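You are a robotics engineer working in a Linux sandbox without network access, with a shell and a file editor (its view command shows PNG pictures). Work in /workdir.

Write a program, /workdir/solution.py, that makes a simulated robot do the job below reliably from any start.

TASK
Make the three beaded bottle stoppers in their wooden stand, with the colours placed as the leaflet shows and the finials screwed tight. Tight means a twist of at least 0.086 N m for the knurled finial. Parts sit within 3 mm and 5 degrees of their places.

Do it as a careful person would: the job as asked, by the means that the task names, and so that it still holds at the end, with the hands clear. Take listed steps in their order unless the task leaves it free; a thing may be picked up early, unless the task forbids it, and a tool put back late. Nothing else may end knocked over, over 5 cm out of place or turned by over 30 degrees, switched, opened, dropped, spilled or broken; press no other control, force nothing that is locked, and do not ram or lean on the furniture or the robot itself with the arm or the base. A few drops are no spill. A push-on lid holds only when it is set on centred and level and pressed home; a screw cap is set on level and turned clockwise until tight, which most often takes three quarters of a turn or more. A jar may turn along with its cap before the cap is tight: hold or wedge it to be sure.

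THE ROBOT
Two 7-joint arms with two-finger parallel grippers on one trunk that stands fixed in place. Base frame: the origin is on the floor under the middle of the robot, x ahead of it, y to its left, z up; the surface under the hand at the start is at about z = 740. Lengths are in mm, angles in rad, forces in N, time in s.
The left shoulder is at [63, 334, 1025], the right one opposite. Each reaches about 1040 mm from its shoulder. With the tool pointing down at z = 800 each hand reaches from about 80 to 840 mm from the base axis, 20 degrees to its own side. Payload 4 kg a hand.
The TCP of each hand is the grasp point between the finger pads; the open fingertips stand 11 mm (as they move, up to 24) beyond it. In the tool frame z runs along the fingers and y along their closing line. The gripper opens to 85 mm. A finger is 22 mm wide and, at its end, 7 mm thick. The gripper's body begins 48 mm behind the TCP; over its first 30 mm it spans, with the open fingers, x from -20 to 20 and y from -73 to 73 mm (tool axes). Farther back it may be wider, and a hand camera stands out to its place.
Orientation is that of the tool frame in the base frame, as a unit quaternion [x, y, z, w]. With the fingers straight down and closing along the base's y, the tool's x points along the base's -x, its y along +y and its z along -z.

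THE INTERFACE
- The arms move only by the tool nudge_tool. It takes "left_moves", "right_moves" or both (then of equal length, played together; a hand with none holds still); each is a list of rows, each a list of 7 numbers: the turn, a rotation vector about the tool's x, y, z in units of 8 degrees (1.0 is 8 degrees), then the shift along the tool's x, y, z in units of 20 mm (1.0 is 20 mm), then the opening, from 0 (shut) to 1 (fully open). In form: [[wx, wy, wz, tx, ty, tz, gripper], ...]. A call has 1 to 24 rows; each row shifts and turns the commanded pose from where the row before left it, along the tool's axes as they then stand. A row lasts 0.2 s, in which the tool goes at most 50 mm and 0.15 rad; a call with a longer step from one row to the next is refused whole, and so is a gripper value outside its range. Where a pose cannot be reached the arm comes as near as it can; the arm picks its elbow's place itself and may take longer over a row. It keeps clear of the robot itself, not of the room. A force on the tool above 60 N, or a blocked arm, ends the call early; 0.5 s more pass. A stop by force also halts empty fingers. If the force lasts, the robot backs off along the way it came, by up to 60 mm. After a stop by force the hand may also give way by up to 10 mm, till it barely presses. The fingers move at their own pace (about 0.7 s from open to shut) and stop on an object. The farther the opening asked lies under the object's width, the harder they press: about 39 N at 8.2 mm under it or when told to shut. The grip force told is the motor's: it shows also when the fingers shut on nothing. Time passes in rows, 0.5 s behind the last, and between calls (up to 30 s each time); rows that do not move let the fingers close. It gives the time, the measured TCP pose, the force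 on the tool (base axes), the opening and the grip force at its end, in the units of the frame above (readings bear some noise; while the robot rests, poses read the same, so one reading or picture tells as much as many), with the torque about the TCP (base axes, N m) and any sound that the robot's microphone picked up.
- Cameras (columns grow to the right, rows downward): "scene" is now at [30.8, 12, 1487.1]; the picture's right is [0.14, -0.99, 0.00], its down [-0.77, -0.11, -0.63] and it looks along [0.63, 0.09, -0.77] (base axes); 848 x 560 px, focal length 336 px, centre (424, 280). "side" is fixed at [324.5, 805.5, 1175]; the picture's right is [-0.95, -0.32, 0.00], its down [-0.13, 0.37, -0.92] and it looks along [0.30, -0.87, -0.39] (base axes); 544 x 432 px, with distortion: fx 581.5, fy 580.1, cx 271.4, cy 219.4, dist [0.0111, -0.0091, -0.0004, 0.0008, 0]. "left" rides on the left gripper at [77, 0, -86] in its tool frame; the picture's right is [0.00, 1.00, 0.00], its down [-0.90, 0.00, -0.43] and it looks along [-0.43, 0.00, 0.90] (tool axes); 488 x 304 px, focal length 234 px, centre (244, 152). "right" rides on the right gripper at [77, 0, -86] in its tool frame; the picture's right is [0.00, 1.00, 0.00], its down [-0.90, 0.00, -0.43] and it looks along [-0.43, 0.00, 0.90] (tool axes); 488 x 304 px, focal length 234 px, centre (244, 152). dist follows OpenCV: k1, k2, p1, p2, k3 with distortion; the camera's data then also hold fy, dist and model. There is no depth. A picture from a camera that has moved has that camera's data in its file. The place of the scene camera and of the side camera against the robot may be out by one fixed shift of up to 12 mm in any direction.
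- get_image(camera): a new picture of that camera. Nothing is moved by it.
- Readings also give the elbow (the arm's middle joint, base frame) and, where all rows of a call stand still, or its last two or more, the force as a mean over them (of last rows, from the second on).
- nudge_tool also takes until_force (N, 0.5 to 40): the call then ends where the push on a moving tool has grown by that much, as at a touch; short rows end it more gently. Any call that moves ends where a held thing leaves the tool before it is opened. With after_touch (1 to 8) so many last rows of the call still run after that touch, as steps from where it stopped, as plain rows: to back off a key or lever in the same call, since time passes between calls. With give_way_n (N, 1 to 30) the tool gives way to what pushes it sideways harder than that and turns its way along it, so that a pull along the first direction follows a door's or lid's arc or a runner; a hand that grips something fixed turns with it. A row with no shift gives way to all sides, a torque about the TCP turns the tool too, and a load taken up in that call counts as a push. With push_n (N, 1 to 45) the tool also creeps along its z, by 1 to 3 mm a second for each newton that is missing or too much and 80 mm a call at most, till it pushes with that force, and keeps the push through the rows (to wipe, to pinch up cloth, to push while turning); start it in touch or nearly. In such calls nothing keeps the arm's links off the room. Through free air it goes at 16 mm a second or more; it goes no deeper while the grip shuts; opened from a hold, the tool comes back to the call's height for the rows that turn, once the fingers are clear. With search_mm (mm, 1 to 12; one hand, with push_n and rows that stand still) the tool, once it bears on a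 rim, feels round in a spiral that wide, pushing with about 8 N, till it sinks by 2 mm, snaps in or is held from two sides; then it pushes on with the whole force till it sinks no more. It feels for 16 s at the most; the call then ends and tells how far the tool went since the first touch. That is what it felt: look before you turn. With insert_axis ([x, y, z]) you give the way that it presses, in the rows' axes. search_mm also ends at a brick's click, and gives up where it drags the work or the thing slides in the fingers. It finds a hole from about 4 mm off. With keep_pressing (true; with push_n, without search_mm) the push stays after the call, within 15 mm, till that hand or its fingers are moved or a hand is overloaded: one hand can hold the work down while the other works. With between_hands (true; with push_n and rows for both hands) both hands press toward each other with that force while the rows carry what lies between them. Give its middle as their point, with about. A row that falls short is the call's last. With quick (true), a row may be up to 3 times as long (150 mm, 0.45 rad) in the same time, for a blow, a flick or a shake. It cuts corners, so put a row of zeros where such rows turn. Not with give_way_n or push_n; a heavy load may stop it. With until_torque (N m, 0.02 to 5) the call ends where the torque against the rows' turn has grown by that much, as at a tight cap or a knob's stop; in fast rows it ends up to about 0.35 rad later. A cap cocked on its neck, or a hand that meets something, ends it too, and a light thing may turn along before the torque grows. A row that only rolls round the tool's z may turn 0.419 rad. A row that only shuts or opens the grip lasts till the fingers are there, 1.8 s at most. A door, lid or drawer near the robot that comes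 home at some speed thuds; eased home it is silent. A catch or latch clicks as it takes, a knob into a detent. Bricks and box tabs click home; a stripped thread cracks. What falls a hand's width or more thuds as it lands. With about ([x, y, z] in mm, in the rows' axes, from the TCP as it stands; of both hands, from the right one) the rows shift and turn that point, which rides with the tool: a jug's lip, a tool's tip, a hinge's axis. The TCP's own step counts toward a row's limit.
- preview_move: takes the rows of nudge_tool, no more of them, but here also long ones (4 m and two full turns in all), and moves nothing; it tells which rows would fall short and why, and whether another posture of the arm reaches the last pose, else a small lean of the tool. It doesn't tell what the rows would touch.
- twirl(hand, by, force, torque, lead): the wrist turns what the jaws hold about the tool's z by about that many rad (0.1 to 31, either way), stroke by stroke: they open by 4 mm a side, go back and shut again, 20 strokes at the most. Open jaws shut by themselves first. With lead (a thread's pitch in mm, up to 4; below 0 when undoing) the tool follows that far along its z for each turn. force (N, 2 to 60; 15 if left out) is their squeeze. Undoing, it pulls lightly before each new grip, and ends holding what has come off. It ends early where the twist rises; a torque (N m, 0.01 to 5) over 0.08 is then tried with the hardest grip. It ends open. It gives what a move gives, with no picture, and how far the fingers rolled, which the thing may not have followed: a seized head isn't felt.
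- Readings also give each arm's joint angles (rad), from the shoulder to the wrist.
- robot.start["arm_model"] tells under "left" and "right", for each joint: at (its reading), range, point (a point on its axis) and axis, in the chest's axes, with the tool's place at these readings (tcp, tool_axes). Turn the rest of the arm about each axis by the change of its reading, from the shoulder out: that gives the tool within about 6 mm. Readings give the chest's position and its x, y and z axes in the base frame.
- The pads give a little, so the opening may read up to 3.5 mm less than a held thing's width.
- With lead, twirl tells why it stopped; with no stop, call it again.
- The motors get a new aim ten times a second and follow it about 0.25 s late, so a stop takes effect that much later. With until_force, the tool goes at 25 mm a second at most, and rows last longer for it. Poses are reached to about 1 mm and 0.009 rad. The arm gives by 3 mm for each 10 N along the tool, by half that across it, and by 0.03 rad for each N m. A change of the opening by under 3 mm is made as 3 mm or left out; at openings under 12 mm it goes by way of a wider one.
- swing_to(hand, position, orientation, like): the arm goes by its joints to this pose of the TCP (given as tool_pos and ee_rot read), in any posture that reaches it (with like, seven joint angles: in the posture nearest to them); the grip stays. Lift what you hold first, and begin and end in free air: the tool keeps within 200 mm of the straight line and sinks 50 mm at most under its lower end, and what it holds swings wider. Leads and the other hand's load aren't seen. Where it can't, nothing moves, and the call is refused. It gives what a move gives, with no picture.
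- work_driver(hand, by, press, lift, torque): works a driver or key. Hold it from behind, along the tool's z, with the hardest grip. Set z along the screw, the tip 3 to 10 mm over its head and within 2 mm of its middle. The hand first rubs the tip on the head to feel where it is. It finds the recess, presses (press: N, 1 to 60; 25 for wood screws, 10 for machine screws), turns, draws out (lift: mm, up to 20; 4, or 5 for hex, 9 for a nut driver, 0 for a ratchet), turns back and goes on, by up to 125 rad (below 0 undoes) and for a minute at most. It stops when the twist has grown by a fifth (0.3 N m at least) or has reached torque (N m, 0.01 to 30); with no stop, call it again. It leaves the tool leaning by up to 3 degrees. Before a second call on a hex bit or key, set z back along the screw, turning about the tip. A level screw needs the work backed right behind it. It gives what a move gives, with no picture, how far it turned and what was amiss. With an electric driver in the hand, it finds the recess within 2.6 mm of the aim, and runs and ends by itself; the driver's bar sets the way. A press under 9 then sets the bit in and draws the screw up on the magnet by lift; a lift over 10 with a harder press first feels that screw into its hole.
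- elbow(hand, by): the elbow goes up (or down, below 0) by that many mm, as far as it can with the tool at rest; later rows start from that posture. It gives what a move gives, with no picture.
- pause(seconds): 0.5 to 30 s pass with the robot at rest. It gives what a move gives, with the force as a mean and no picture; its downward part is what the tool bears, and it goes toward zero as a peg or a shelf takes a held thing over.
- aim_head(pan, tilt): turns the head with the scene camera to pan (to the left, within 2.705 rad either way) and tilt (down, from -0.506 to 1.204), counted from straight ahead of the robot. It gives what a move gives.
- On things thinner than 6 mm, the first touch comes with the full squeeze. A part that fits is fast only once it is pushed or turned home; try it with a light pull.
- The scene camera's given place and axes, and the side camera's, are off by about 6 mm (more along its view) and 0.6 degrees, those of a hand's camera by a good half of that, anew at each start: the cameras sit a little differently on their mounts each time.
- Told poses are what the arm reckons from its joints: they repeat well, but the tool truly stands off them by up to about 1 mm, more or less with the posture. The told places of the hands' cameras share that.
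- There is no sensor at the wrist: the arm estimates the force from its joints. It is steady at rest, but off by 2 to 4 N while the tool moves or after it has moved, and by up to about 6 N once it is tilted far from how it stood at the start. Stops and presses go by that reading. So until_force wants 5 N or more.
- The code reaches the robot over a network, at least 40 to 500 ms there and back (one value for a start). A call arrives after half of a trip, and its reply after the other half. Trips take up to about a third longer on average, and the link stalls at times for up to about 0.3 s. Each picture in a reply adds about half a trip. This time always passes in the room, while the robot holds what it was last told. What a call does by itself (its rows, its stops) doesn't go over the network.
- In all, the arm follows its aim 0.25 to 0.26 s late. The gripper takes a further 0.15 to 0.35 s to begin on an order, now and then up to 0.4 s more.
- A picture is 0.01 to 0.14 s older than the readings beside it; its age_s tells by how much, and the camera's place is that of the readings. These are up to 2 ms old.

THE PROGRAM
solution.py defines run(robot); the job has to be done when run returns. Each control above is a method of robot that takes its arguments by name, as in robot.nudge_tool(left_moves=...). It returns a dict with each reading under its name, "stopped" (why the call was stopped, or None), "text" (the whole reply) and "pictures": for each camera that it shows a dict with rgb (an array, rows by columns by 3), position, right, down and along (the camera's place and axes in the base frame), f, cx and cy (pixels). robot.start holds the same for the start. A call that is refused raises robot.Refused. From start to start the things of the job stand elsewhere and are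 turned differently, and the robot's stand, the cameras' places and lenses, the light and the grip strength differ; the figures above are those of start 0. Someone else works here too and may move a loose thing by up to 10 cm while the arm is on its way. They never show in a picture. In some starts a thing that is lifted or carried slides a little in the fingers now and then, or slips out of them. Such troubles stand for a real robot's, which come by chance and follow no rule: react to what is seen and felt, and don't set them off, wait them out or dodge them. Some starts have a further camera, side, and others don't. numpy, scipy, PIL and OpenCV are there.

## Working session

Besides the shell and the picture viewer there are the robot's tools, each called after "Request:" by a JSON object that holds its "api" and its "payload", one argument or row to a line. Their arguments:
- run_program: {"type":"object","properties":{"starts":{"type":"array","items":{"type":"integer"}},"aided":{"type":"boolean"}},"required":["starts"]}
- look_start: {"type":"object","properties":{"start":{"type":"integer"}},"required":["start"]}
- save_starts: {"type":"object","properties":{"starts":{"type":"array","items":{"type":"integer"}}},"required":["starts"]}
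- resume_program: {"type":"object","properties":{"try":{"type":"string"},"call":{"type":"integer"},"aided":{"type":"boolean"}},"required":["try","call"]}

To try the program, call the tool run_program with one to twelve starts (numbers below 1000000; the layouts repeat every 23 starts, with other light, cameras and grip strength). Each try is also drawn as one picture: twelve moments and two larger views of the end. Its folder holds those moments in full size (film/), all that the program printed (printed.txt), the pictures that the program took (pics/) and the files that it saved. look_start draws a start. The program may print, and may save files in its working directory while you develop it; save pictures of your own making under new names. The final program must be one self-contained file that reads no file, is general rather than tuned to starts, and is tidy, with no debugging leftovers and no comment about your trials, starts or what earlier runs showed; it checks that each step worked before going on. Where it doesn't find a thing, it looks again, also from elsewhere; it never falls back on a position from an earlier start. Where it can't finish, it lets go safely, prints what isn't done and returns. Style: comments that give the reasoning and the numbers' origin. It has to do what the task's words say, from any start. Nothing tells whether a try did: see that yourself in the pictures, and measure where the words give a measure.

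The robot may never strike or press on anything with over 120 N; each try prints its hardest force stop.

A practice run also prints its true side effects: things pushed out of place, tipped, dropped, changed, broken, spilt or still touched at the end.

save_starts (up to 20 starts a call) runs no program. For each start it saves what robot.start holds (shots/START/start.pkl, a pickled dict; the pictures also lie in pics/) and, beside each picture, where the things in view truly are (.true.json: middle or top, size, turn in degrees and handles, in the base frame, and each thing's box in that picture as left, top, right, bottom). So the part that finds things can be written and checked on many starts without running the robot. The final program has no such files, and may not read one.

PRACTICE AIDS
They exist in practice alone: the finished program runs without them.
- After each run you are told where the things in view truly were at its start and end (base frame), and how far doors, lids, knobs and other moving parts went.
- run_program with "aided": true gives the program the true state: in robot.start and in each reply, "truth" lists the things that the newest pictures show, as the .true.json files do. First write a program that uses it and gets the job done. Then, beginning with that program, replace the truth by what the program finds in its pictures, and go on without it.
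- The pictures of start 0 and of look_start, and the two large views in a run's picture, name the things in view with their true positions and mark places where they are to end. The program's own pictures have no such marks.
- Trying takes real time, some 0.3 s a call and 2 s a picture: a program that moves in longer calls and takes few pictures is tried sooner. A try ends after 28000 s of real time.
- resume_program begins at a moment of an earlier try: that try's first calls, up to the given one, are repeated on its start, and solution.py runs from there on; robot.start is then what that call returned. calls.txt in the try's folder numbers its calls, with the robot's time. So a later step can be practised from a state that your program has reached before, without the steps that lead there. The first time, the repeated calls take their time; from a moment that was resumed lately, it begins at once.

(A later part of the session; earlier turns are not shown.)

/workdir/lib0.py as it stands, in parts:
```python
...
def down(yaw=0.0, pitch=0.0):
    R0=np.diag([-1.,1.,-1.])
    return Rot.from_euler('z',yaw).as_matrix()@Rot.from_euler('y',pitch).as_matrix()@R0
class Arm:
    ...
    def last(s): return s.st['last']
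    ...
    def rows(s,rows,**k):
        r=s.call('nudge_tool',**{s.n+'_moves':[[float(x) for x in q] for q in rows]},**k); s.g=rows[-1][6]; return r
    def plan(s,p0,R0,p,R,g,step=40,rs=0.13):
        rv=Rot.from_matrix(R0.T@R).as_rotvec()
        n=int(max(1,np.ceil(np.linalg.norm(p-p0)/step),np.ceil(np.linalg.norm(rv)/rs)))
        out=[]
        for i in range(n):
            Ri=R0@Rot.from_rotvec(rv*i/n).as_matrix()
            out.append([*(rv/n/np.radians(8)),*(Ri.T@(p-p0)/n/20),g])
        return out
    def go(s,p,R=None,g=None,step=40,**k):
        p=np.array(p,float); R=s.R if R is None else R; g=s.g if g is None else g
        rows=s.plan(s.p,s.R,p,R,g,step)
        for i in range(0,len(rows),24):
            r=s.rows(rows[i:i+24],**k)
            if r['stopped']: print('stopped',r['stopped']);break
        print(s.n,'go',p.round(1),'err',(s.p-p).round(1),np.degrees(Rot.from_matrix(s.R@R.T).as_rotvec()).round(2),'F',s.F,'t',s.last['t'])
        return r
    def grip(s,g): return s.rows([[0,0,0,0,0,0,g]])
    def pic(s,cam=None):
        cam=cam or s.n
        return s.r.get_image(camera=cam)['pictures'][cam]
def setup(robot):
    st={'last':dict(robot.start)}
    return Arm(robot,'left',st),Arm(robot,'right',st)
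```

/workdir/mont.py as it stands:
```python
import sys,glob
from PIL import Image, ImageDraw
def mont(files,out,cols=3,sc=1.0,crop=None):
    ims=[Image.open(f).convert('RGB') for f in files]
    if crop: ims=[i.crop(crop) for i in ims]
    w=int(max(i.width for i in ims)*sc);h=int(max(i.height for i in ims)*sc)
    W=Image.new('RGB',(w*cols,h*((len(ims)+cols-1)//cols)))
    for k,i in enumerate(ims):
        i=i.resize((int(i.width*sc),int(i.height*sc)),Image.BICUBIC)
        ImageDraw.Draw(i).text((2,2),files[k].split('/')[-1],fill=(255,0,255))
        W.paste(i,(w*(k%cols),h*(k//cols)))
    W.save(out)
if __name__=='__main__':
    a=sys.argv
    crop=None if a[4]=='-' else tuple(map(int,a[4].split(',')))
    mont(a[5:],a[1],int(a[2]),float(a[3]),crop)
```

View /workdir/v/a.png

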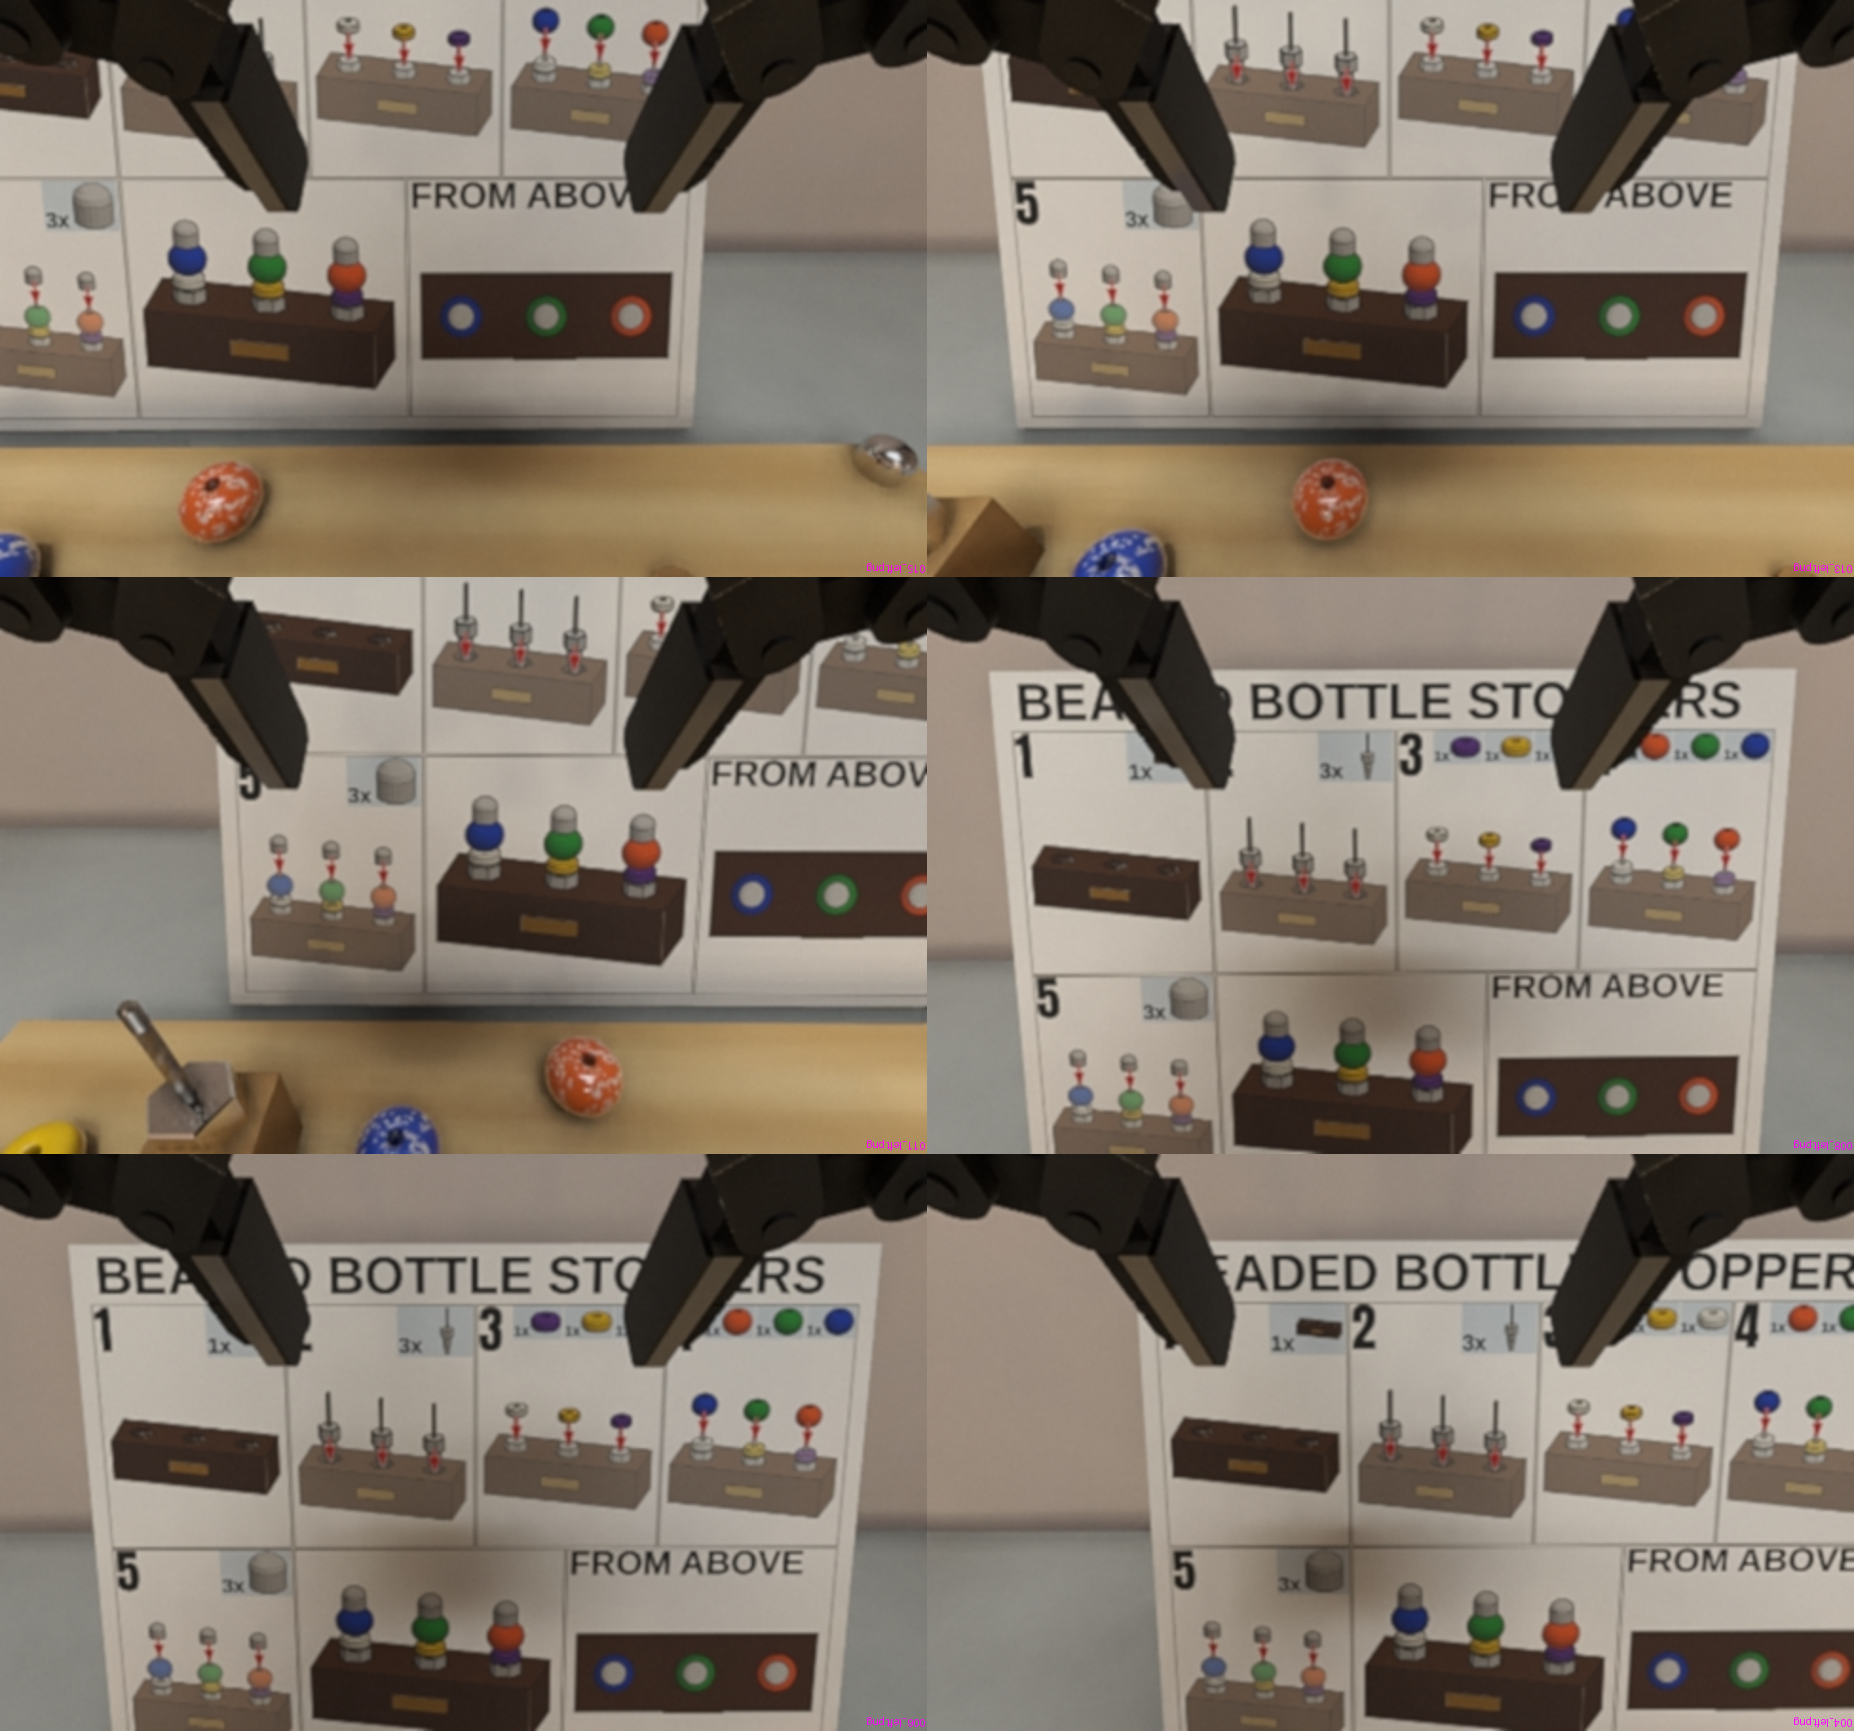

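View /workdir/v/b.png

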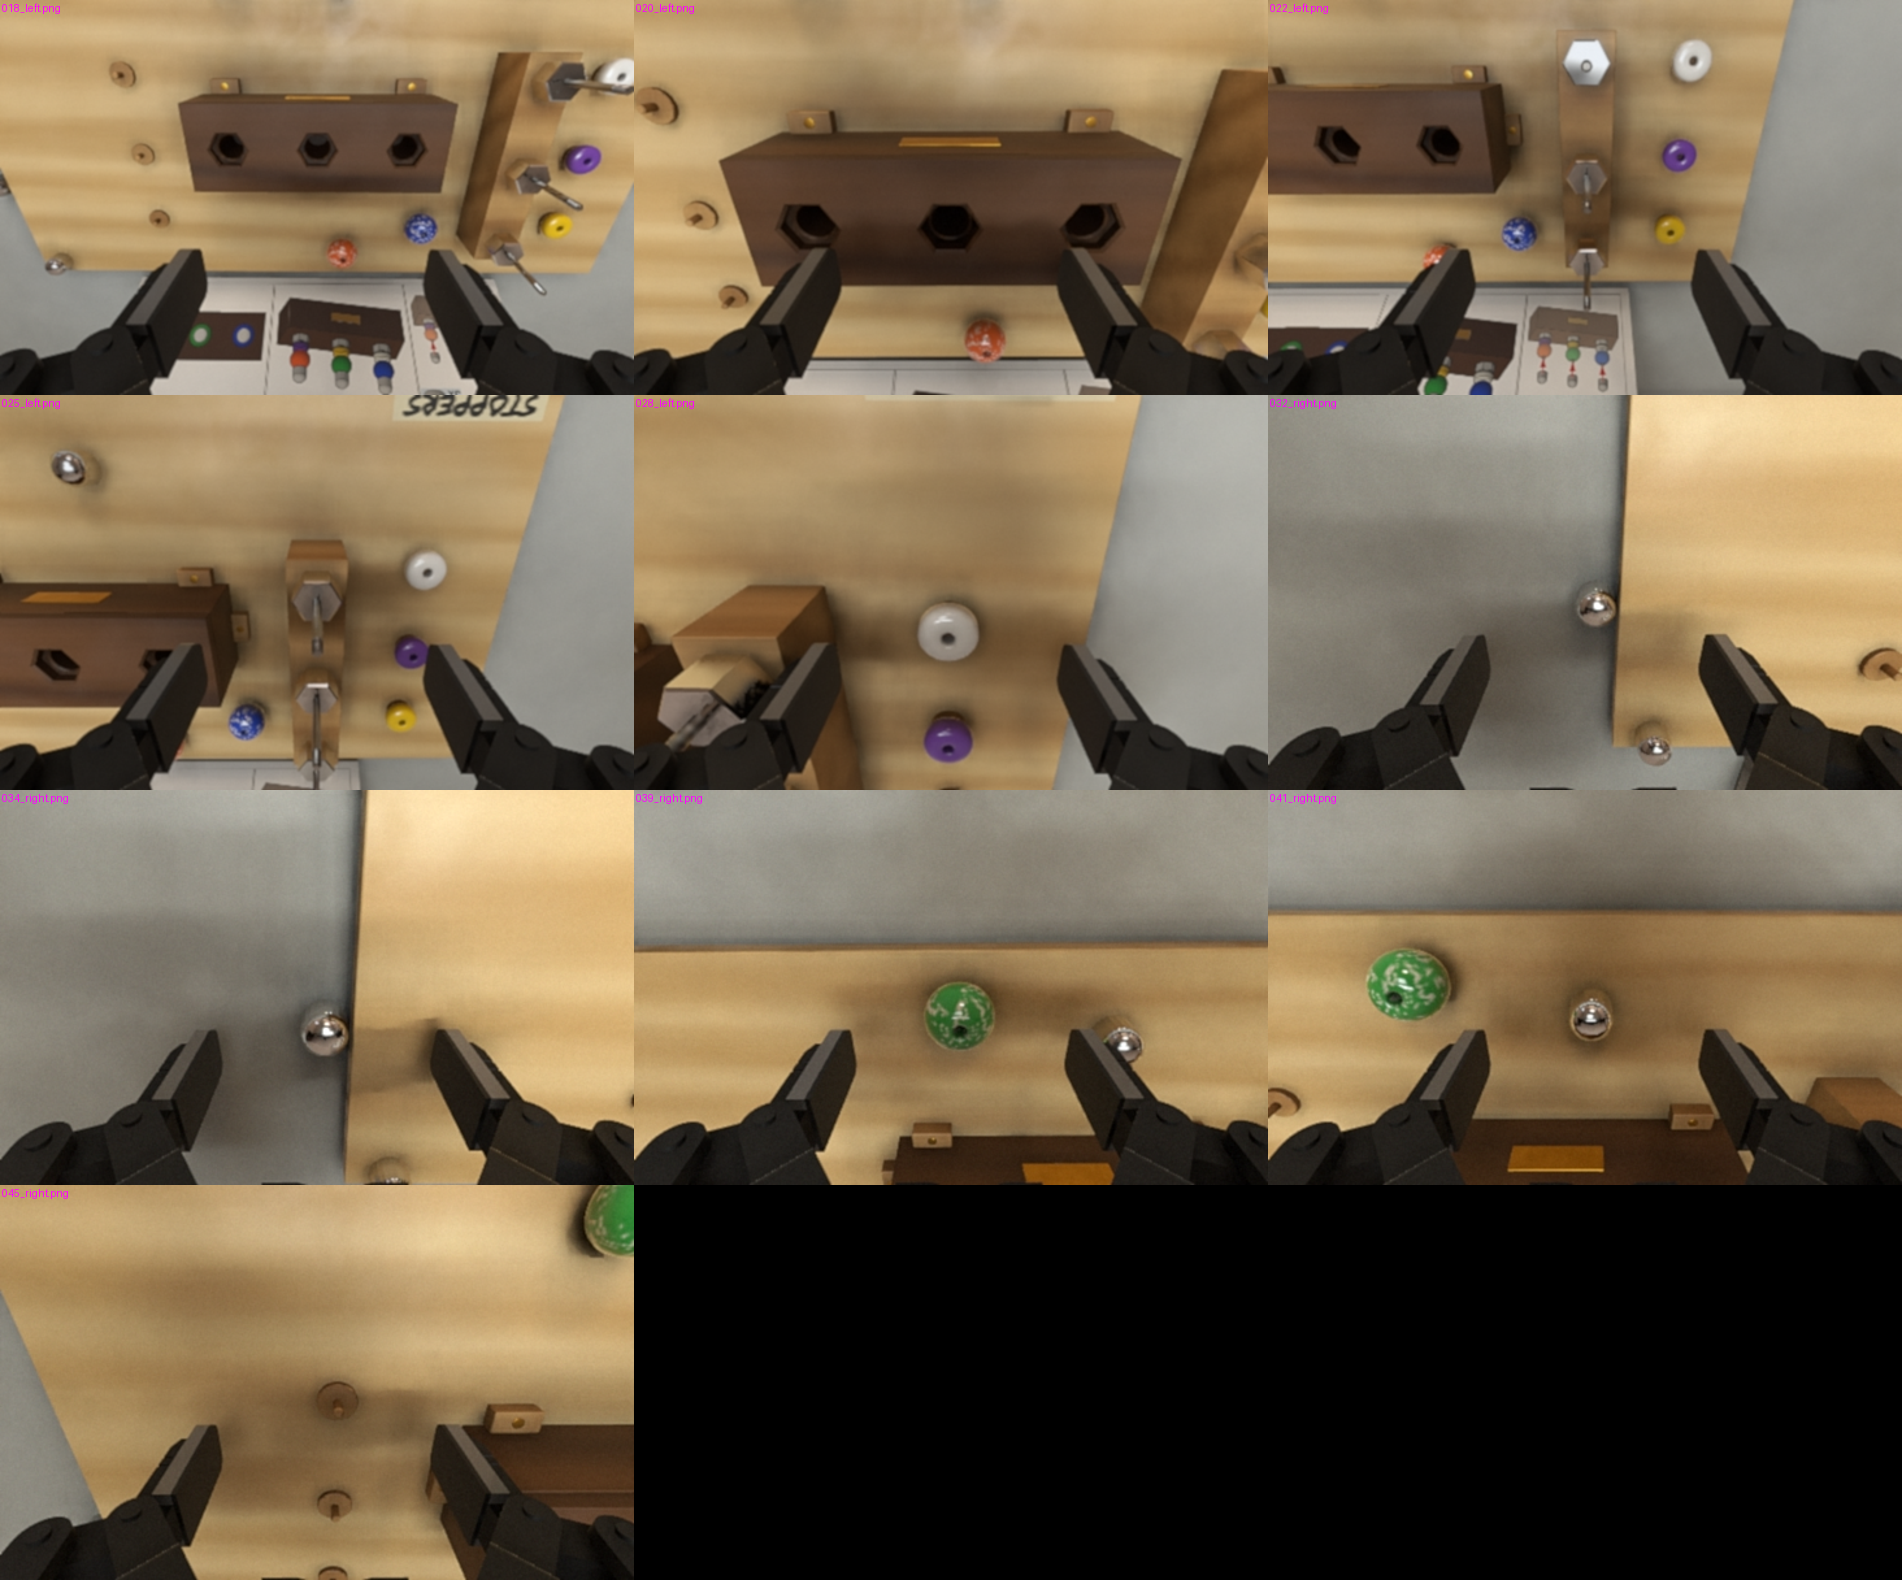

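```bash
cd /workdir; cat > e2.py <<'E'
def tr(r,name=None):
    for t in r.get('truth',[]):
        if name is None or name in t['name']: print('   T',t['name'],t['centre'],t['yaw'],t['tilt'],t['foot_top_z'])
def run(robot):
    L,R=setup(robot)
    d=np.radians
    R.go([450,-250,1000],down(d(-10)))
    L.go([500,300,1000],down(d(-105)))
    r=L.go([563,255,950],down(d(-210)),g=0.5)
    print(r['text'])
    p0=L.p
    for k in range(8):
        L.rows([[0,0,0,0.3/20,0,0,.5]]); print('x',(L.R.T@(L.p-p0)).round(2),L.F)
    for k in range(8):
        L.rows([[0,0,0,-0.3/20,0,0,.5]]); print('x',(L.R.T@(L.p-p0)).round(2),L.F)
    for k in range(3):
        L.rows([[0,0,0,0,0,0,.5]]); print('0',(L.R.T@(L.p-p0)).round(2),L.F)
    for k in range(4):
        L.rows([[0,0,0,0,1,0,.5]]); print('y',(L.R.T@(L.p-p0)).round(2),L.F)
    for k in range(4):
        L.rows([[0,0,0,0,-1,0,.5]]); print('y',(L.R.T@(L.p-p0)).round(2),L.F)
    for k in range(3):
        L.go([563,255,900],down(d(-210)))
    L.pic()
    L.go([563,255,826],down(d(-210)),step=15);L.go([563,255,826],down(d(-210)))
    L.pic()
    r=L.grip(0); print(r['text'][:400])
    L.pic()
    r=L.go([563,255,930],step=10)
    L.pic()
    L.go([500,100,950],down(d(-270)))
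    # right camera looks at it from the side
    R.go([500,-200,1000],down(d(-90)))
    Rr=down(d(-90),d(50)); print(Rr.round(2))
    R.go([500,-40,930],Rr)
    r=robot.get_image(camera='right'); tr(r,'blank'); print(r['text'][:300])
    R.go([500,10,930],Rr)
    r=robot.get_image(camera='right'); tr(r,'blank')
    R.go([500,-200,1000],down(d(-90)))
    print(robot.preview_move(right_moves=[[0,0,0,0,-30,0,1]])['text'])
    print({k:v for k,v in robot.preview_move(right_moves=[[0,0,0,0,0,1,1],[0,0,20,0,0,1,1]]).items() if k!='truth'})
E
cat lib0.py e2.py > solution.py
```

```text
(no output)
```

Request:
{"api": "run_program", "payload": {
  "starts": [0],
  "aided": true
}}

```text
start 0: the program ran to its end; ended at 61 s after 50 calls; force stops 0; side effects: stopper is still touched; picture: runs/004_start0/film.png
truly, at the start (base frame, mm): stopper blank middle [703.0, 255.0, 810.0], turned -90.0 degrees; white disc bead middle [563.0, 330.0, 766.0], turned -90.0 degrees; blue swirl bead middle [706.0, 194.0, 767.0], turned -49.0 degrees; stopper blank middle [633.0, 255.0, 810.0], turned -90.0 degrees; yellow disc bead middle [703.0, 330.0, 766.0], turned -90.0 degrees; green swirl bead middle [481.0, 28.0, 767.0], turned -125.0 degrees; stopper blank middle [563.0, 255.0, 810.0], turned -90.0 degrees; purple disc bead middle [633.0, 330.0, 766.0], turned -90.0 degrees; orange swirl bead middle [737.0, 116.0, 767.0], turned -24.0 degrees; knurled finial middle [669.0, -232.0, 750.0], turned 9.0 degrees; knurled finial middle [758.0, -196.0, 764.0], turned 0.0 degrees; knurled finial middle [499.0, 108.0, 764.0], turned -170.0 degrees; stopper stand middle [613.0, 90.0, 781.0], turned -90.0 degrees; stopper board middle [613.0, 90.0, 769.0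], turned -90.0 degrees
truly, at the end (base frame, mm): stopper blank middle [703.0, 255.0, 810.0], turned -90.0 degrees; white disc bead middle [563.0, 330.0, 766.0], turned -90.0 degrees; blue swirl bead middle [706.0, 194.0, 767.0], turned -49.0 degrees; stopper blank middle [633.0, 255.0, 810.0], turned -90.0 degrees; yellow disc bead middle [703.0, 330.0, 766.0], turned -90.0 degrees; green swirl bead middle [481.0, 28.0, 767.0], turned -125.0 degrees; stopper blank middle [499.0, 98.0, 926.0], turned -150.0 degrees; purple disc bead middle [633.0, 330.0, 766.0], turned -90.0 degrees; orange swirl bead middle [737.0, 116.0, 767.0], turned -24.0 degrees; knurled finial middle [669.0, -232.0, 750.0], turned 9.0 degrees; knurled finial middle [758.0, -196.0, 764.0], turned 0.0 degrees; knurled finial middle [499.0, 108.0, 764.0], turned -170.0 degrees; stopper stand middle [613.0, 90.0, 781.0], turned -90.0 degrees; stopper board middle [613.0, 90.0, 769.0], turned -90.0 degrees; stopper leaflet middle [886.0, 90.0, 873.0], turned -90.0 degrees
 -0.1  -0.6 ] [-0.1 -0.9 -0.5]
x [ 0.17 -0.1  -0.6 ] [ 0.  -1.  -0.5]
x [-0.11  0.41 -0.4 ] [-0.2  1.   0.5]
0 [-0.04  0.14 -0.2 ] [0.4 1.2 0.6]
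0 [-0.04  0.14 -0.3 ] [0.3 1.2 0.7]
0 [-0.04  0.14 -0.3 ] [0.5 1.1 0.6]
y [-0.65 19.47 -1.2 ] [-1.3  0.2  1.6]
y [-1.03 39.83 -0.15] [-0.1  0.  -0.4]
y [-0.58 60.63 -0.28] [1.  0.9 1.6]
y [-0.92 80.04 -0.69] [-0.6 -0.1  1.8]
y [-0.81 61.22 -0.42] [0.3 0.7 0.9]
y [-0.83 40.17 -0.55] [-0.9  1.2  0.7]
y [-0.8  20.02 -0.54] [-1.2  0.1  0.9]
y [-0.56  0.43  0.1 ] [-0.8  0.7  1.2]
left go [563. 255. 900.] err [ 0.3 -0.1  0.2] [-0.25 -0.05 -0.16] F [-0.4 -0.8  2.3] t 37.5
left go [563. 255. 900.] err [0.2 0.  0.5] [-0.25 -0.05 -0.16] F [-0.6 -0.9  1.7] t 38.5
left go [563. 255. 900.] err [ 0.3 -0.2 -0.4] [ 0.22 -0.06 -0.27] F [0.3 0.5 2.1] t 39.5
left go [563. 255. 826.] err [-0.5  0.2  0. ] [ 0.22 -0.06  0.34] F [1.2 0.5 1. ] t 41.7
left go [563. 255. 826.] err [-0.7  0.1  0.3] [-0.25 -0.05 -0.27] F [-0.6  1.3  1.5] t 42.6
t: 44.3
left_tool_pos: [562.7, 255.4, 826.5]
left_ee_rot: [0.965, -0.261, 0.002, 0.001]
left_wrist_force: [1.8, 1.1, 0.9]
left_mean force: [0.64, 1.33, 1.22]
left_wrist_torque: [-0.04, 0.1, 0.08]
left_opening: 24.0
left_grasp_force: 38.5
left_joint angles: [0.192, 0.703, 0.08, 1.597, -0.075, 0.84, 0.447]
left_elbow: [329.0, 283.1, 1345.0]
right_tool_pos: [449.8, -249.1, 1000.0]
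right_ee_rot: [0.08
left go [563. 255. 930.] err [1.5 0.1 0.5] [-0.16  0.28  0.14] F [-0.8 -0.6 -0.9] t 47.6
left go [500. 100. 950.] err [-0.3 -0.9 -2.1] [0.32 0.   0.4 ] F [ 0.5  0.5 -0.2] t 50.5
right go [ 500. -200. 1000.] err [-0.2 -1.1  0.4] [-0.08 -0.08 -0.16] F [ 1.5  1.1 -0.5] t 54.2
[[-0.    1.   -0.  ]
 [ 0.64  0.    0.77]
 [ 0.77  0.   -0.64]]
right go [500. -40. 930.] err [-0.2  0.   0.3] [-0.06  0.    0.18] F [1.4 1.2 1.3] t 56.4
   T stopper blank [703.0, 255.0, 810.0] -90.0 0 [758.0, 862.0]
   T stopper blank [633.0, 255.0, 810.0] -90.0 0 [758.0, 862.0]
   T stopper blank [499.0, 98.0, 926.0] -150.0 0 [874.0, 978.0]
taken
right go [500.  10. 930.] err [-0.9  0.  -0.7] [ 0.05 -0.03  0.07] F [ 1.1  0.8 -1.3] t 58.0
   T stopper blank [703.0, 255.0, 810.0] -90.0 0 [758.0, 862.0]
   T stopper blank [633.0, 255.0, 810.0] -90.0 0 [758.0, 862.0]
   T stopper blank [499.0, 98.0, 926.0] -150.0 0 [874.0, 978.0]
right go [ 500. -200. 1000.] err [ 0.6 -0.3  1.2] [ 0.   -0.16 -0.16] F [ 1.1 -1.5 -0.5] t 60.7
every row is in reach
{'stopped': None, 'text': 'every row is in reach', 'every row is in reach': '', 'pictures': {}}
```

```bash
cd /workdir; sed -n 4,42p runs/004_start0/printed.txt | cut -c1-120; python3 mont.py v/a.png 2 1.9 - $(ls runs/004_start0/pics/*.png | grep -v 000_)
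```

```text
t: 10.1
left_tool_pos: [563.9, 254.9, 950.3]
left_ee_rot: [0.966, -0.258, 0.001, -0.003]
left_wrist_force: [-1.0, 0.8, -0.2]
left_wrist_torque: [-0.23, -0.02, 0.1]
left_opening: 42.4
left_grasp_force: 0.0
left_joint angles: [0.222, 0.55, 0.119, 1.428, -0.063, 1.166, 0.428]
left_elbow: [276.0, 287.1, 1383.1]
right_tool_pos: [449.6, -249.2, 1000.0]
right_ee_rot: [0.087, 0.996, 0.001, -0.002]
right_wrist_force: [1.8, 0.1, -1.0]
right_wrist_torque: [-0.04, 0.27, 0.07]
right_opening: 85.2
right_grasp_force: 0.0
right_joint angles: [0.194, 0.262, -0.009, 1.707, 0.0, 1.176, 2.766]
right_elbow: [168.1, -314.0, 1431.0]
left joints allow a turn about the tool's z of: [3.491, -4.189]
chest position: [0.1, 0.2, 1024.9]
chest axes: [[1.0, 0.0, 0.0], [0.0, 1.0, 0.0], [0.0, 0.0, 1.0]]
head pan, tilt: [0.136, 0.885]
x [-0.26  0.15 -0.3 ] [-1.2  0.7 -0.3]
x [-0.26  0.15 -0.2 ] [-1.1  0.7 -0.2]
x [ 0.38 -0.34 -0.3 ] [0.2 0.5 1. ]
x [ 0.31 -0.06 -0.5 ] [0.2 0.5 0.5]
x [ 2.02  0.11 -0.5 ] [-0.1  0.5 -1.8]
x [ 1.84 -0.01 -0.5 ] [-0.2  0.6 -1.7]
x [ 1.84 -0.01 -0.5 ] [-0.3  0.5 -1.7]
x [ 1.84 -0.01 -0.5 ] [-0.3  0.6 -1.6]
x [ 1.84 -0.01 -0.5 ] [-0.2  0.6 -1.7]
x [ 1.84 -0.01 -0.5 ] [-0.3  0.6 -1.7]
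x [ 1.84 -0.01 -0.5 ] [-0.1  0.6 -1.7]
x [ 0.98  0.71 -0.4 ] [-0.5  1.  -0.6]
x [ 0.07 -0.27 -0.5 ] [-0.2 -1.  -0.6]
x [ 0.17 -0.1  -0.6 ] [-0.1 -0.9 -0.5]
x [ 0.17 -0.1  -0.6 ] [ 0.  -1.  -0.5]
x [-0.11  0.41 -0.4 ] [-0.2  1.   0.5]
0 [-0.04  0.14 -0.2 ] [0.4 1.2 0.6]
0 [-0.04  0.14 -0.3 ] [0.3 1.2 0.7]
```

View /workdir/v/a.png

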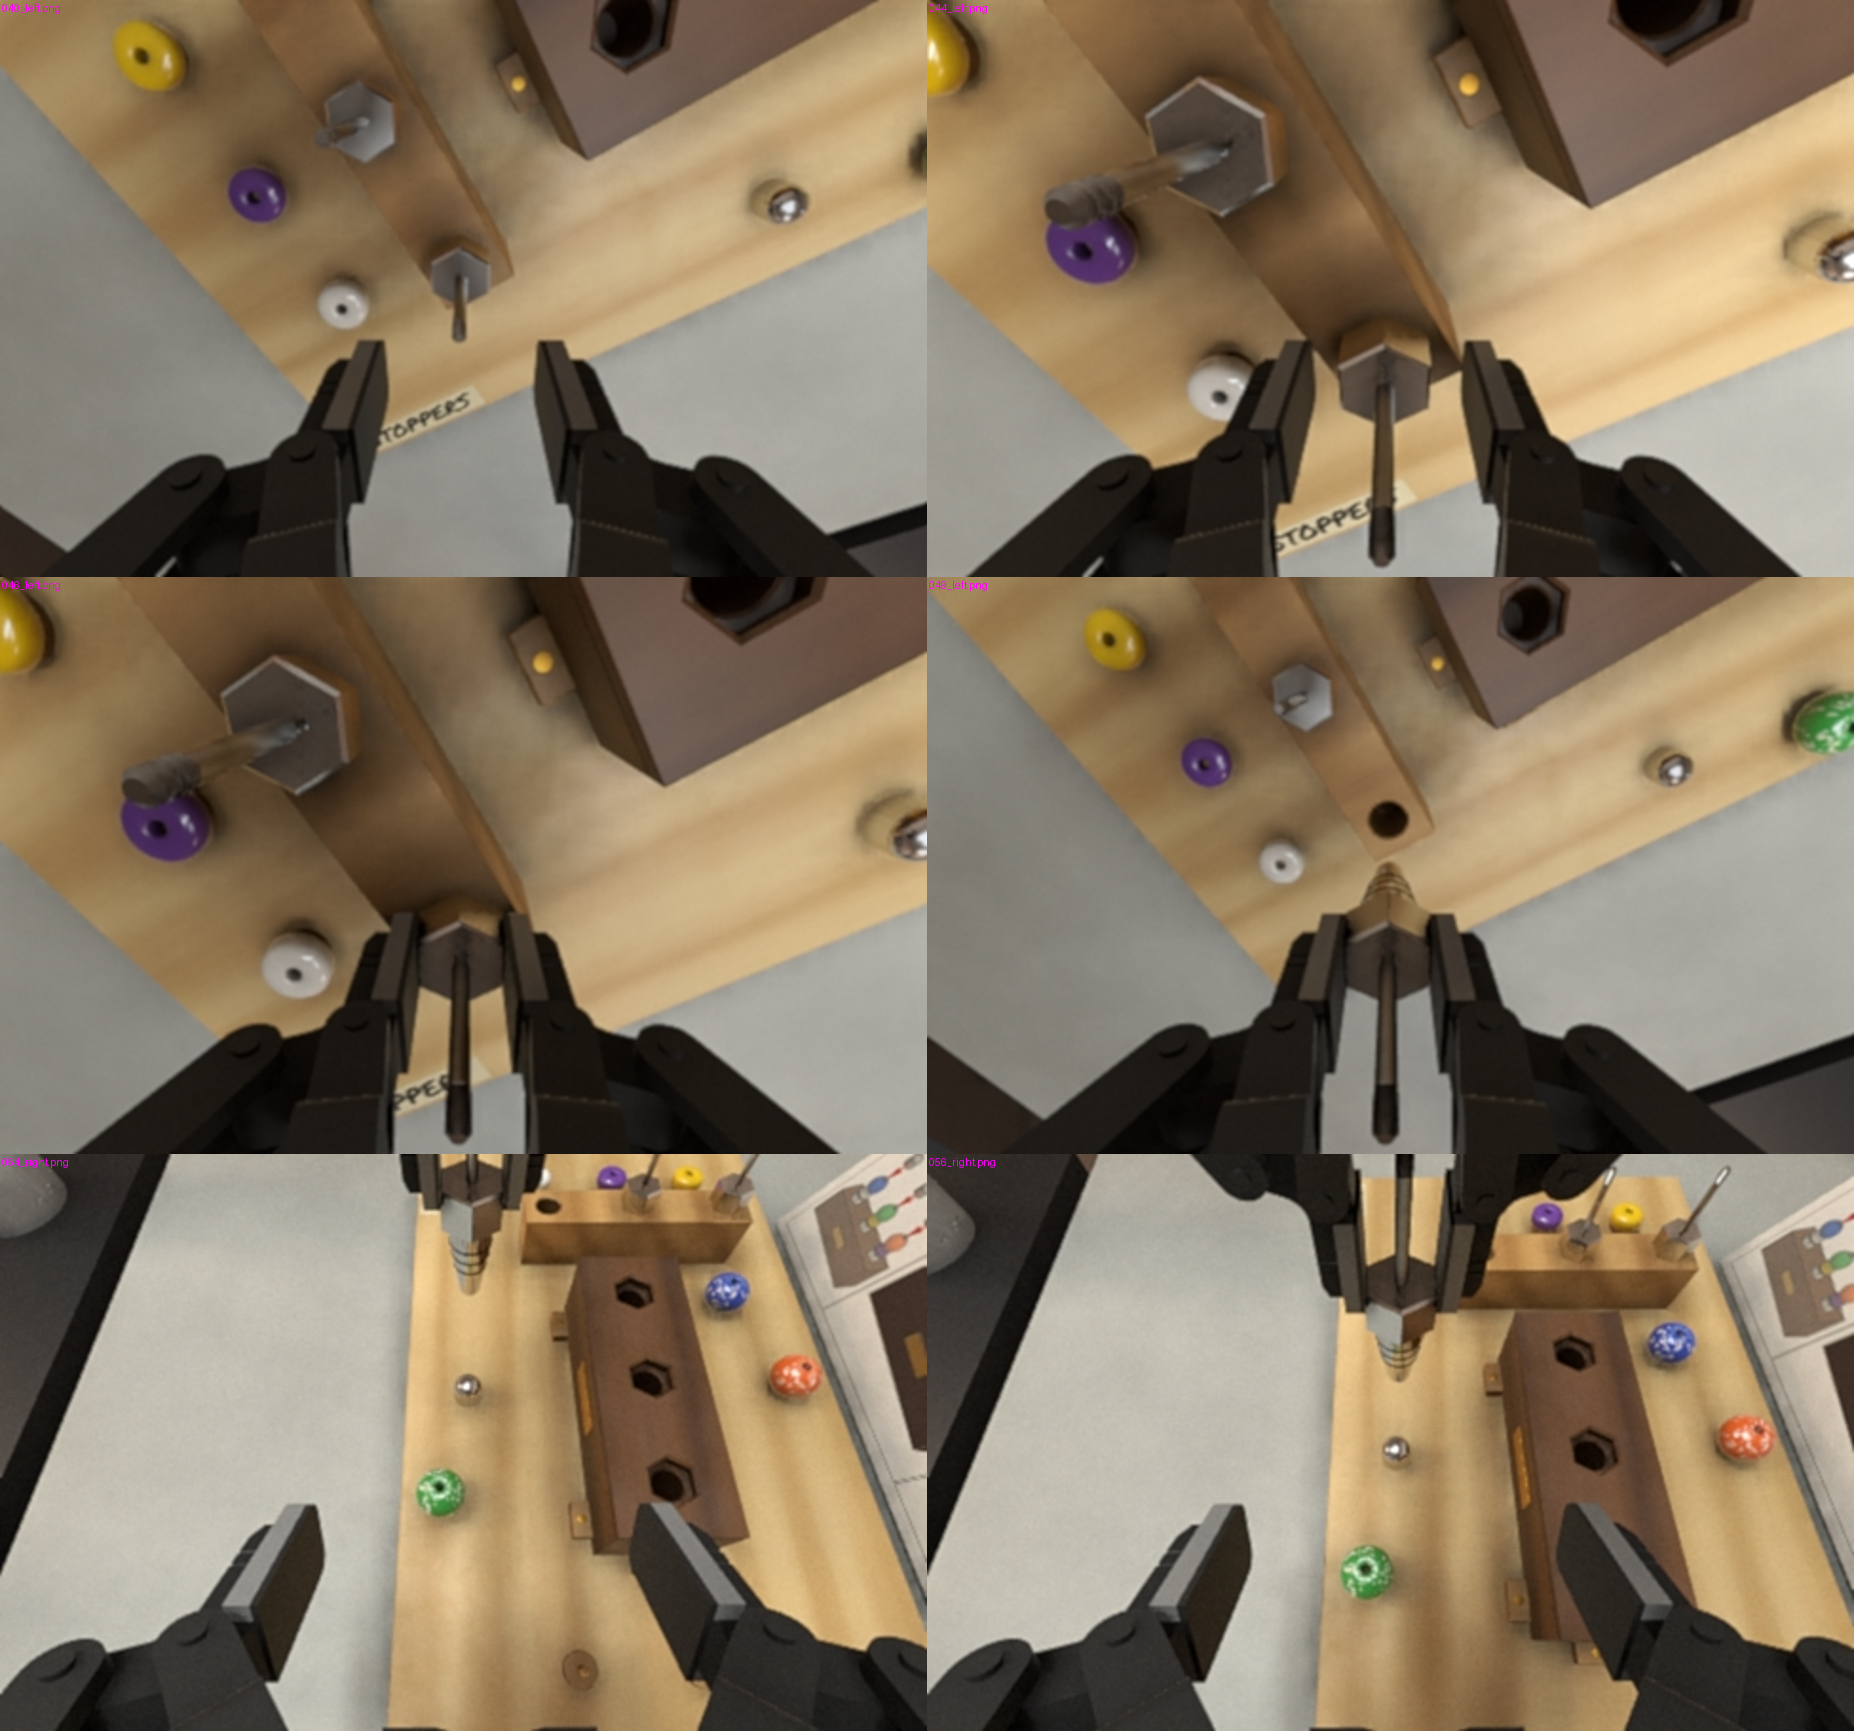

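```bash
cd /workdir; cat >> lib0.py <<'E'
d=np.radians
def tr(r,name=None,near=None):
    for t in r.get('truth',[]):
        if (name is None or name in t['name']) and (near is None or np.linalg.norm(np.array(t['centre'][:2])-near[:2])<40): print('   T',t['name'],t['centre'],t['yaw'],t['tilt'],t['foot_top_z'])
def extra(r):
    return [l for l in r['text'].split('\n') if not l.startswith(('t:','left_','right_','chest','head','left joints','right joints'))]
def show(A,r,tag=''):
    print(tag,'p',A.p,'F',A.F,'Tq',A.last[A.n+'_wrist_torque'],'w',A.w,'t',r['t'],'stop',r['stopped'],extra(r))
def q(A,p,R=None,g=None,step=40,**k):
    p=np.array(p,float); R=A.R if R is None else R; g=A.g if g is None else g
    rows=A.plan(A.p,A.R,p,R,g,step)
    for i in range(0,len(rows),24):
        r=A.rows(rows[i:i+24],**k)
        if r['stopped']: print('stopped',r['stopped']);break
    return r
def fine(A,p,R,tol=0.4,g=None,step=40):
    for i in range(8):
        r=q(A,p,R,g,step)
        if np.linalg.norm((A.p-p)[:2])<tol: break
    print('fine',i,(A.p-p).round(1))
    return r
def look(A,near):
    r=A.r.get_image(camera=A.n); tr(r,None,np.array(near,float))
E
cat > e3.py <<'E'
def run(robot):
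    L,R=setup(robot)
    q(R,[450,-250,1000],down(d(-10)))
    q(L,[500,300,1000],down(d(-105)))
    Y=down(d(-210)); H=np.array([613,150.])
    q(L,[563,255,950],Y,g=0.5)
    fine(L,[563,255,900],Y); fine(L,[563,255,832],Y)
    L.grip(0); show(L,L.last,'grip')
    q(L,[563,255,920],Y,step=10)
    fine(L,[*H,920],Y); look(L,H)
    fine(L,[*H,850],Y); look(L,H)
    r=L.rows([[0,0,0,0,0,.1,0]]*14,until_force=8); show(L,r,'down'); look(L,H)
    L.grip(.45); look(L,H)
    q(L,[*H,920],Y); look(L,H)
    Y=down(d(-270))
    q(L,[563,330,920],Y,g=.5); fine(L,[563,330,785],Y); look(L,[563,330]); L.grip(0); show(L,L.last,'grip')
    q(L,[563,330,920],Y,step=20); 
    fine(L,[*H,920],Y); look(L,H)
    fine(L,[*H,893],Y); look(L,H)
    r=L.rows([[0,0,0,0,0,.15,0]]*22,until_force=6); show(L,r,'down'); look(L,H)
    if L.p[2]>870:
        r=L.rows([[0,0,0,0,0,0,0]]*2,push_n=8,search_mm=3); show(L,r,'search'); look(L,H)
        r=L.rows([[0,0,0,0,0,.15,0]]*22,until_force=6); show(L,r,'down'); look(L,H)
    L.grip(.45); q(L,[*H,920],Y); look(L,H)
    B=[706,194]
    q(L,[*B,920],Y,g=.6); fine(L,[*B,782],Y); look(L,B); L.grip(0); show(L,L.last,'grip')
    q(L,[*B,920],Y,step=20); 
    fine(L,[*H,920],Y); look(L,H)
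    fine(L,[*H,897],Y); look(L,H)
    r=L.rows([[0,0,0,0,0,.15,0]]*22,until_force=6); show(L,r,'down'); look(L,H)
    if L.p[2]>875:
        r=L.rows([[0,0,0,0,0,0,0]]*2,push_n=8,search_mm=3); show(L,r,'search'); look(L,H)
        r=L.rows([[0,0,0,0,0,.15,0]]*22,until_force=6); show(L,r,'down'); look(L,H)
    L.grip(.55); q(L,[*H,920],Y); look(L,H)
    B=[499,108]; Y=down(d(-200))
    q(L,[*B,920],Y,g=.5); fine(L,[*B,781],Y); look(L,B); L.grip(0); show(L,L.last,'grip')
    q(L,[*B,920],Y,step=20); 
    fine(L,[*H,920],Y); look(L,H)
    fine(L,[*H,896],Y); look(L,H)
    r=L.rows([[0,0,0,0,0,.1,0]]*12,until_force=6); show(L,r,'down'); look(L,H)
E
cat lib0.py e3.py > solution.py
```

```text
(no output)
```

Request:
{"api": "run_program", "payload": {
  "starts": [0],
  "aided": true
}}

```text
start 0: the program ran to its end; ended at 164 s after 110 calls; force stops 0; side effects: stopper finial is still touched; picture: runs/005_start0/film.png
truly, at the start (base frame, mm): stopper blank middle [703.0, 255.0, 810.0], turned -90.0 degrees; white disc bead middle [563.0, 330.0, 766.0], turned -90.0 degrees; blue swirl bead middle [706.0, 194.0, 767.0], turned -49.0 degrees; stopper blank middle [633.0, 255.0, 810.0], turned -90.0 degrees; yellow disc bead middle [703.0, 330.0, 766.0], turned -90.0 degrees; green swirl bead middle [481.0, 28.0, 767.0], turned -125.0 degrees; stopper blank middle [563.0, 255.0, 810.0], turned -90.0 degrees; purple disc bead middle [633.0, 330.0, 766.0], turned -90.0 degrees; orange swirl bead middle [737.0, 116.0, 767.0], turned -24.0 degrees; knurled finial middle [669.0, -232.0, 750.0], turned 9.0 degrees; knurled finial middle [758.0, -196.0, 764.0], turned 0.0 degrees; knurled finial middle [499.0, 108.0, 764.0], turned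 -170.0 degrees; stopper stand middle [613.0, 90.0, 781.0], turned -90.0 degrees; stopper board middle [613.0, 90.0, 769.0], turned -90.0 degrees
truly, at the end (base frame, mm): stopper blank middle [703.0, 255.0, 810.0], turned -90.0 degrees; white disc bead middle [617.0, 105.0, 814.0], turned 92.0 degrees; blue swirl bead middle [601.0, 127.0, 824.0], turned -13.0 degrees; stopper blank middle [633.0, 255.0, 810.0], turned -90.0 degrees; yellow disc bead middle [703.0, 330.0, 766.0], turned -90.0 degrees; green swirl bead middle [481.0, 28.0, 767.0], turned -125.0 degrees; stopper blank middle [613.0, 159.0, 812.0], turned -90.0 degrees; purple disc bead middle [633.0, 330.0, 766.0], turned -90.0 degrees; orange swirl bead middle [737.0, 116.0, 767.0], turned -24.0 degrees; knurled finial middle [669.0, -232.0, 750.0], turned 9.0 degrees; knurled finial middle [758.0, -196.0, 764.0], turned 0.0 degrees; knurled finial middle [614.0, 149.0, 874.0], turned -169.0 degrees; stopper stand middle [613.0, 90.0, 781.0], turned -90.0 degrees; stopper board middle [613.0, 90.0, 769.0], turned -90.0 degrees; stopper leaflet middle [886.0, 90.0, 873.0], turned -90.0 degrees
ot ["stopped in row 7 (left hand): the force on the tool changed by as much as was asked; the commanded pose now lies on the row's line, as far along as the tool got"]
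   T blue swirl bead [612.0, 147.0, 869.0] -50.0 0 [856.0, 882.0]
   T stopper blank [612.0, 160.0, 813.0] -90.0 6 [760.0, 866.0]
search p [611.5 140.5 845.4] F [1.  1.7 7. ] Tq [-0.13, -0.21, 0.02] w 32.8 t 131.7 stop None ['the left tool went since the first touch: [-1.6, -3.3, -3.0]']
   T blue swirl bead [611.0, 140.0, 831.0] -50.0 2 [817.0, 845.0]
   T stopper blank [612.0, 159.0, 812.0] -90.0 0 [760.0, 864.0]
down p [610.2 140.9 845.5] F [-0.7  1.4  1. ] Tq [-0.03, -0.2, 0.08] w 32.8 t 133.4 stop stopped in row 3 (left hand): the force on the tool changed by as much as was asked; the commanded pose now lies on the row's line, as far along as the tool got ["stopped in row 3 (left hand): the force on the tool changed by as much as was asked; the commanded pose now lies on the row's line, as far along as the tool got"]
   T blue swirl bead [610.0, 140.0, 831.0] -50.0 3 [816.0, 845.0]
   T stopper blank [612.0, 159.0, 812.0] -90.0 0 [760.0, 864.0]
   T blue swirl bead [601.0, 127.0, 824.0] -13.0 90 [801.0, 847.0]
   T stopper blank [612.0, 159.0, 812.0] -90.0 0 [760.0, 864.0]
fine 7 [-0.8  0.5 -0.2]
   T knurled finial [499.0, 108.0, 764.0] -170.0 0 [754.0, 774.0]
grip p [498.6 108.3 780.9] F [-1.3 -0.4  3.2] Tq [0.19, -0.23, 0.08] w 20.8 t 149.6 stop None []
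fine 3 [-0.1  0.3 -0.4]
   T blue swirl bead [601.0, 127.0, 824.0] -13.0 91 [801.0, 847.0]
   T stopper blank [612.0, 159.0, 812.0] -90.0 0 [760.0, 864.0]
   T knurled finial [613.0, 149.0, 903.0] -170.0 0 [893.0, 913.0]
fine 3 [ 0.  -0.2 -0.6]
   T blue swirl bead [601.0, 127.0, 824.0] -13.0 91 [801.0, 847.0]
   T stopper blank [612.0, 159.0, 812.0] -90.0 0 [760.0, 864.0]
   T knurled finial [613.0, 149.0, 878.0] -169.0 1 [868.0, 888.0]
down p [613.6 149.5 891.1] F [0.1 0.3 1.4] Tq [0.08, -0.09, 0.2] w 20.8 t 163.1 stop stopped in row 6 (left hand): the force on the tool changed by as much as was asked; the commanded pose now lies on the row's line, as far along as the tool got ["stopped in row 6 (left hand): the force on the tool changed by as much as was asked; the commanded pose now lies on the row's line, as far along as the tool got"]
   T blue swirl bead [601.0, 127.0, 824.0] -13.0 91 [801.0, 847.0]
   T stopper blank [613.0, 159.0, 812.0] -90.0 0 [760.0, 864.0]
   T knurled finial [614.0, 149.0, 874.0] -169.0 0 [864.0, 884.0]
```

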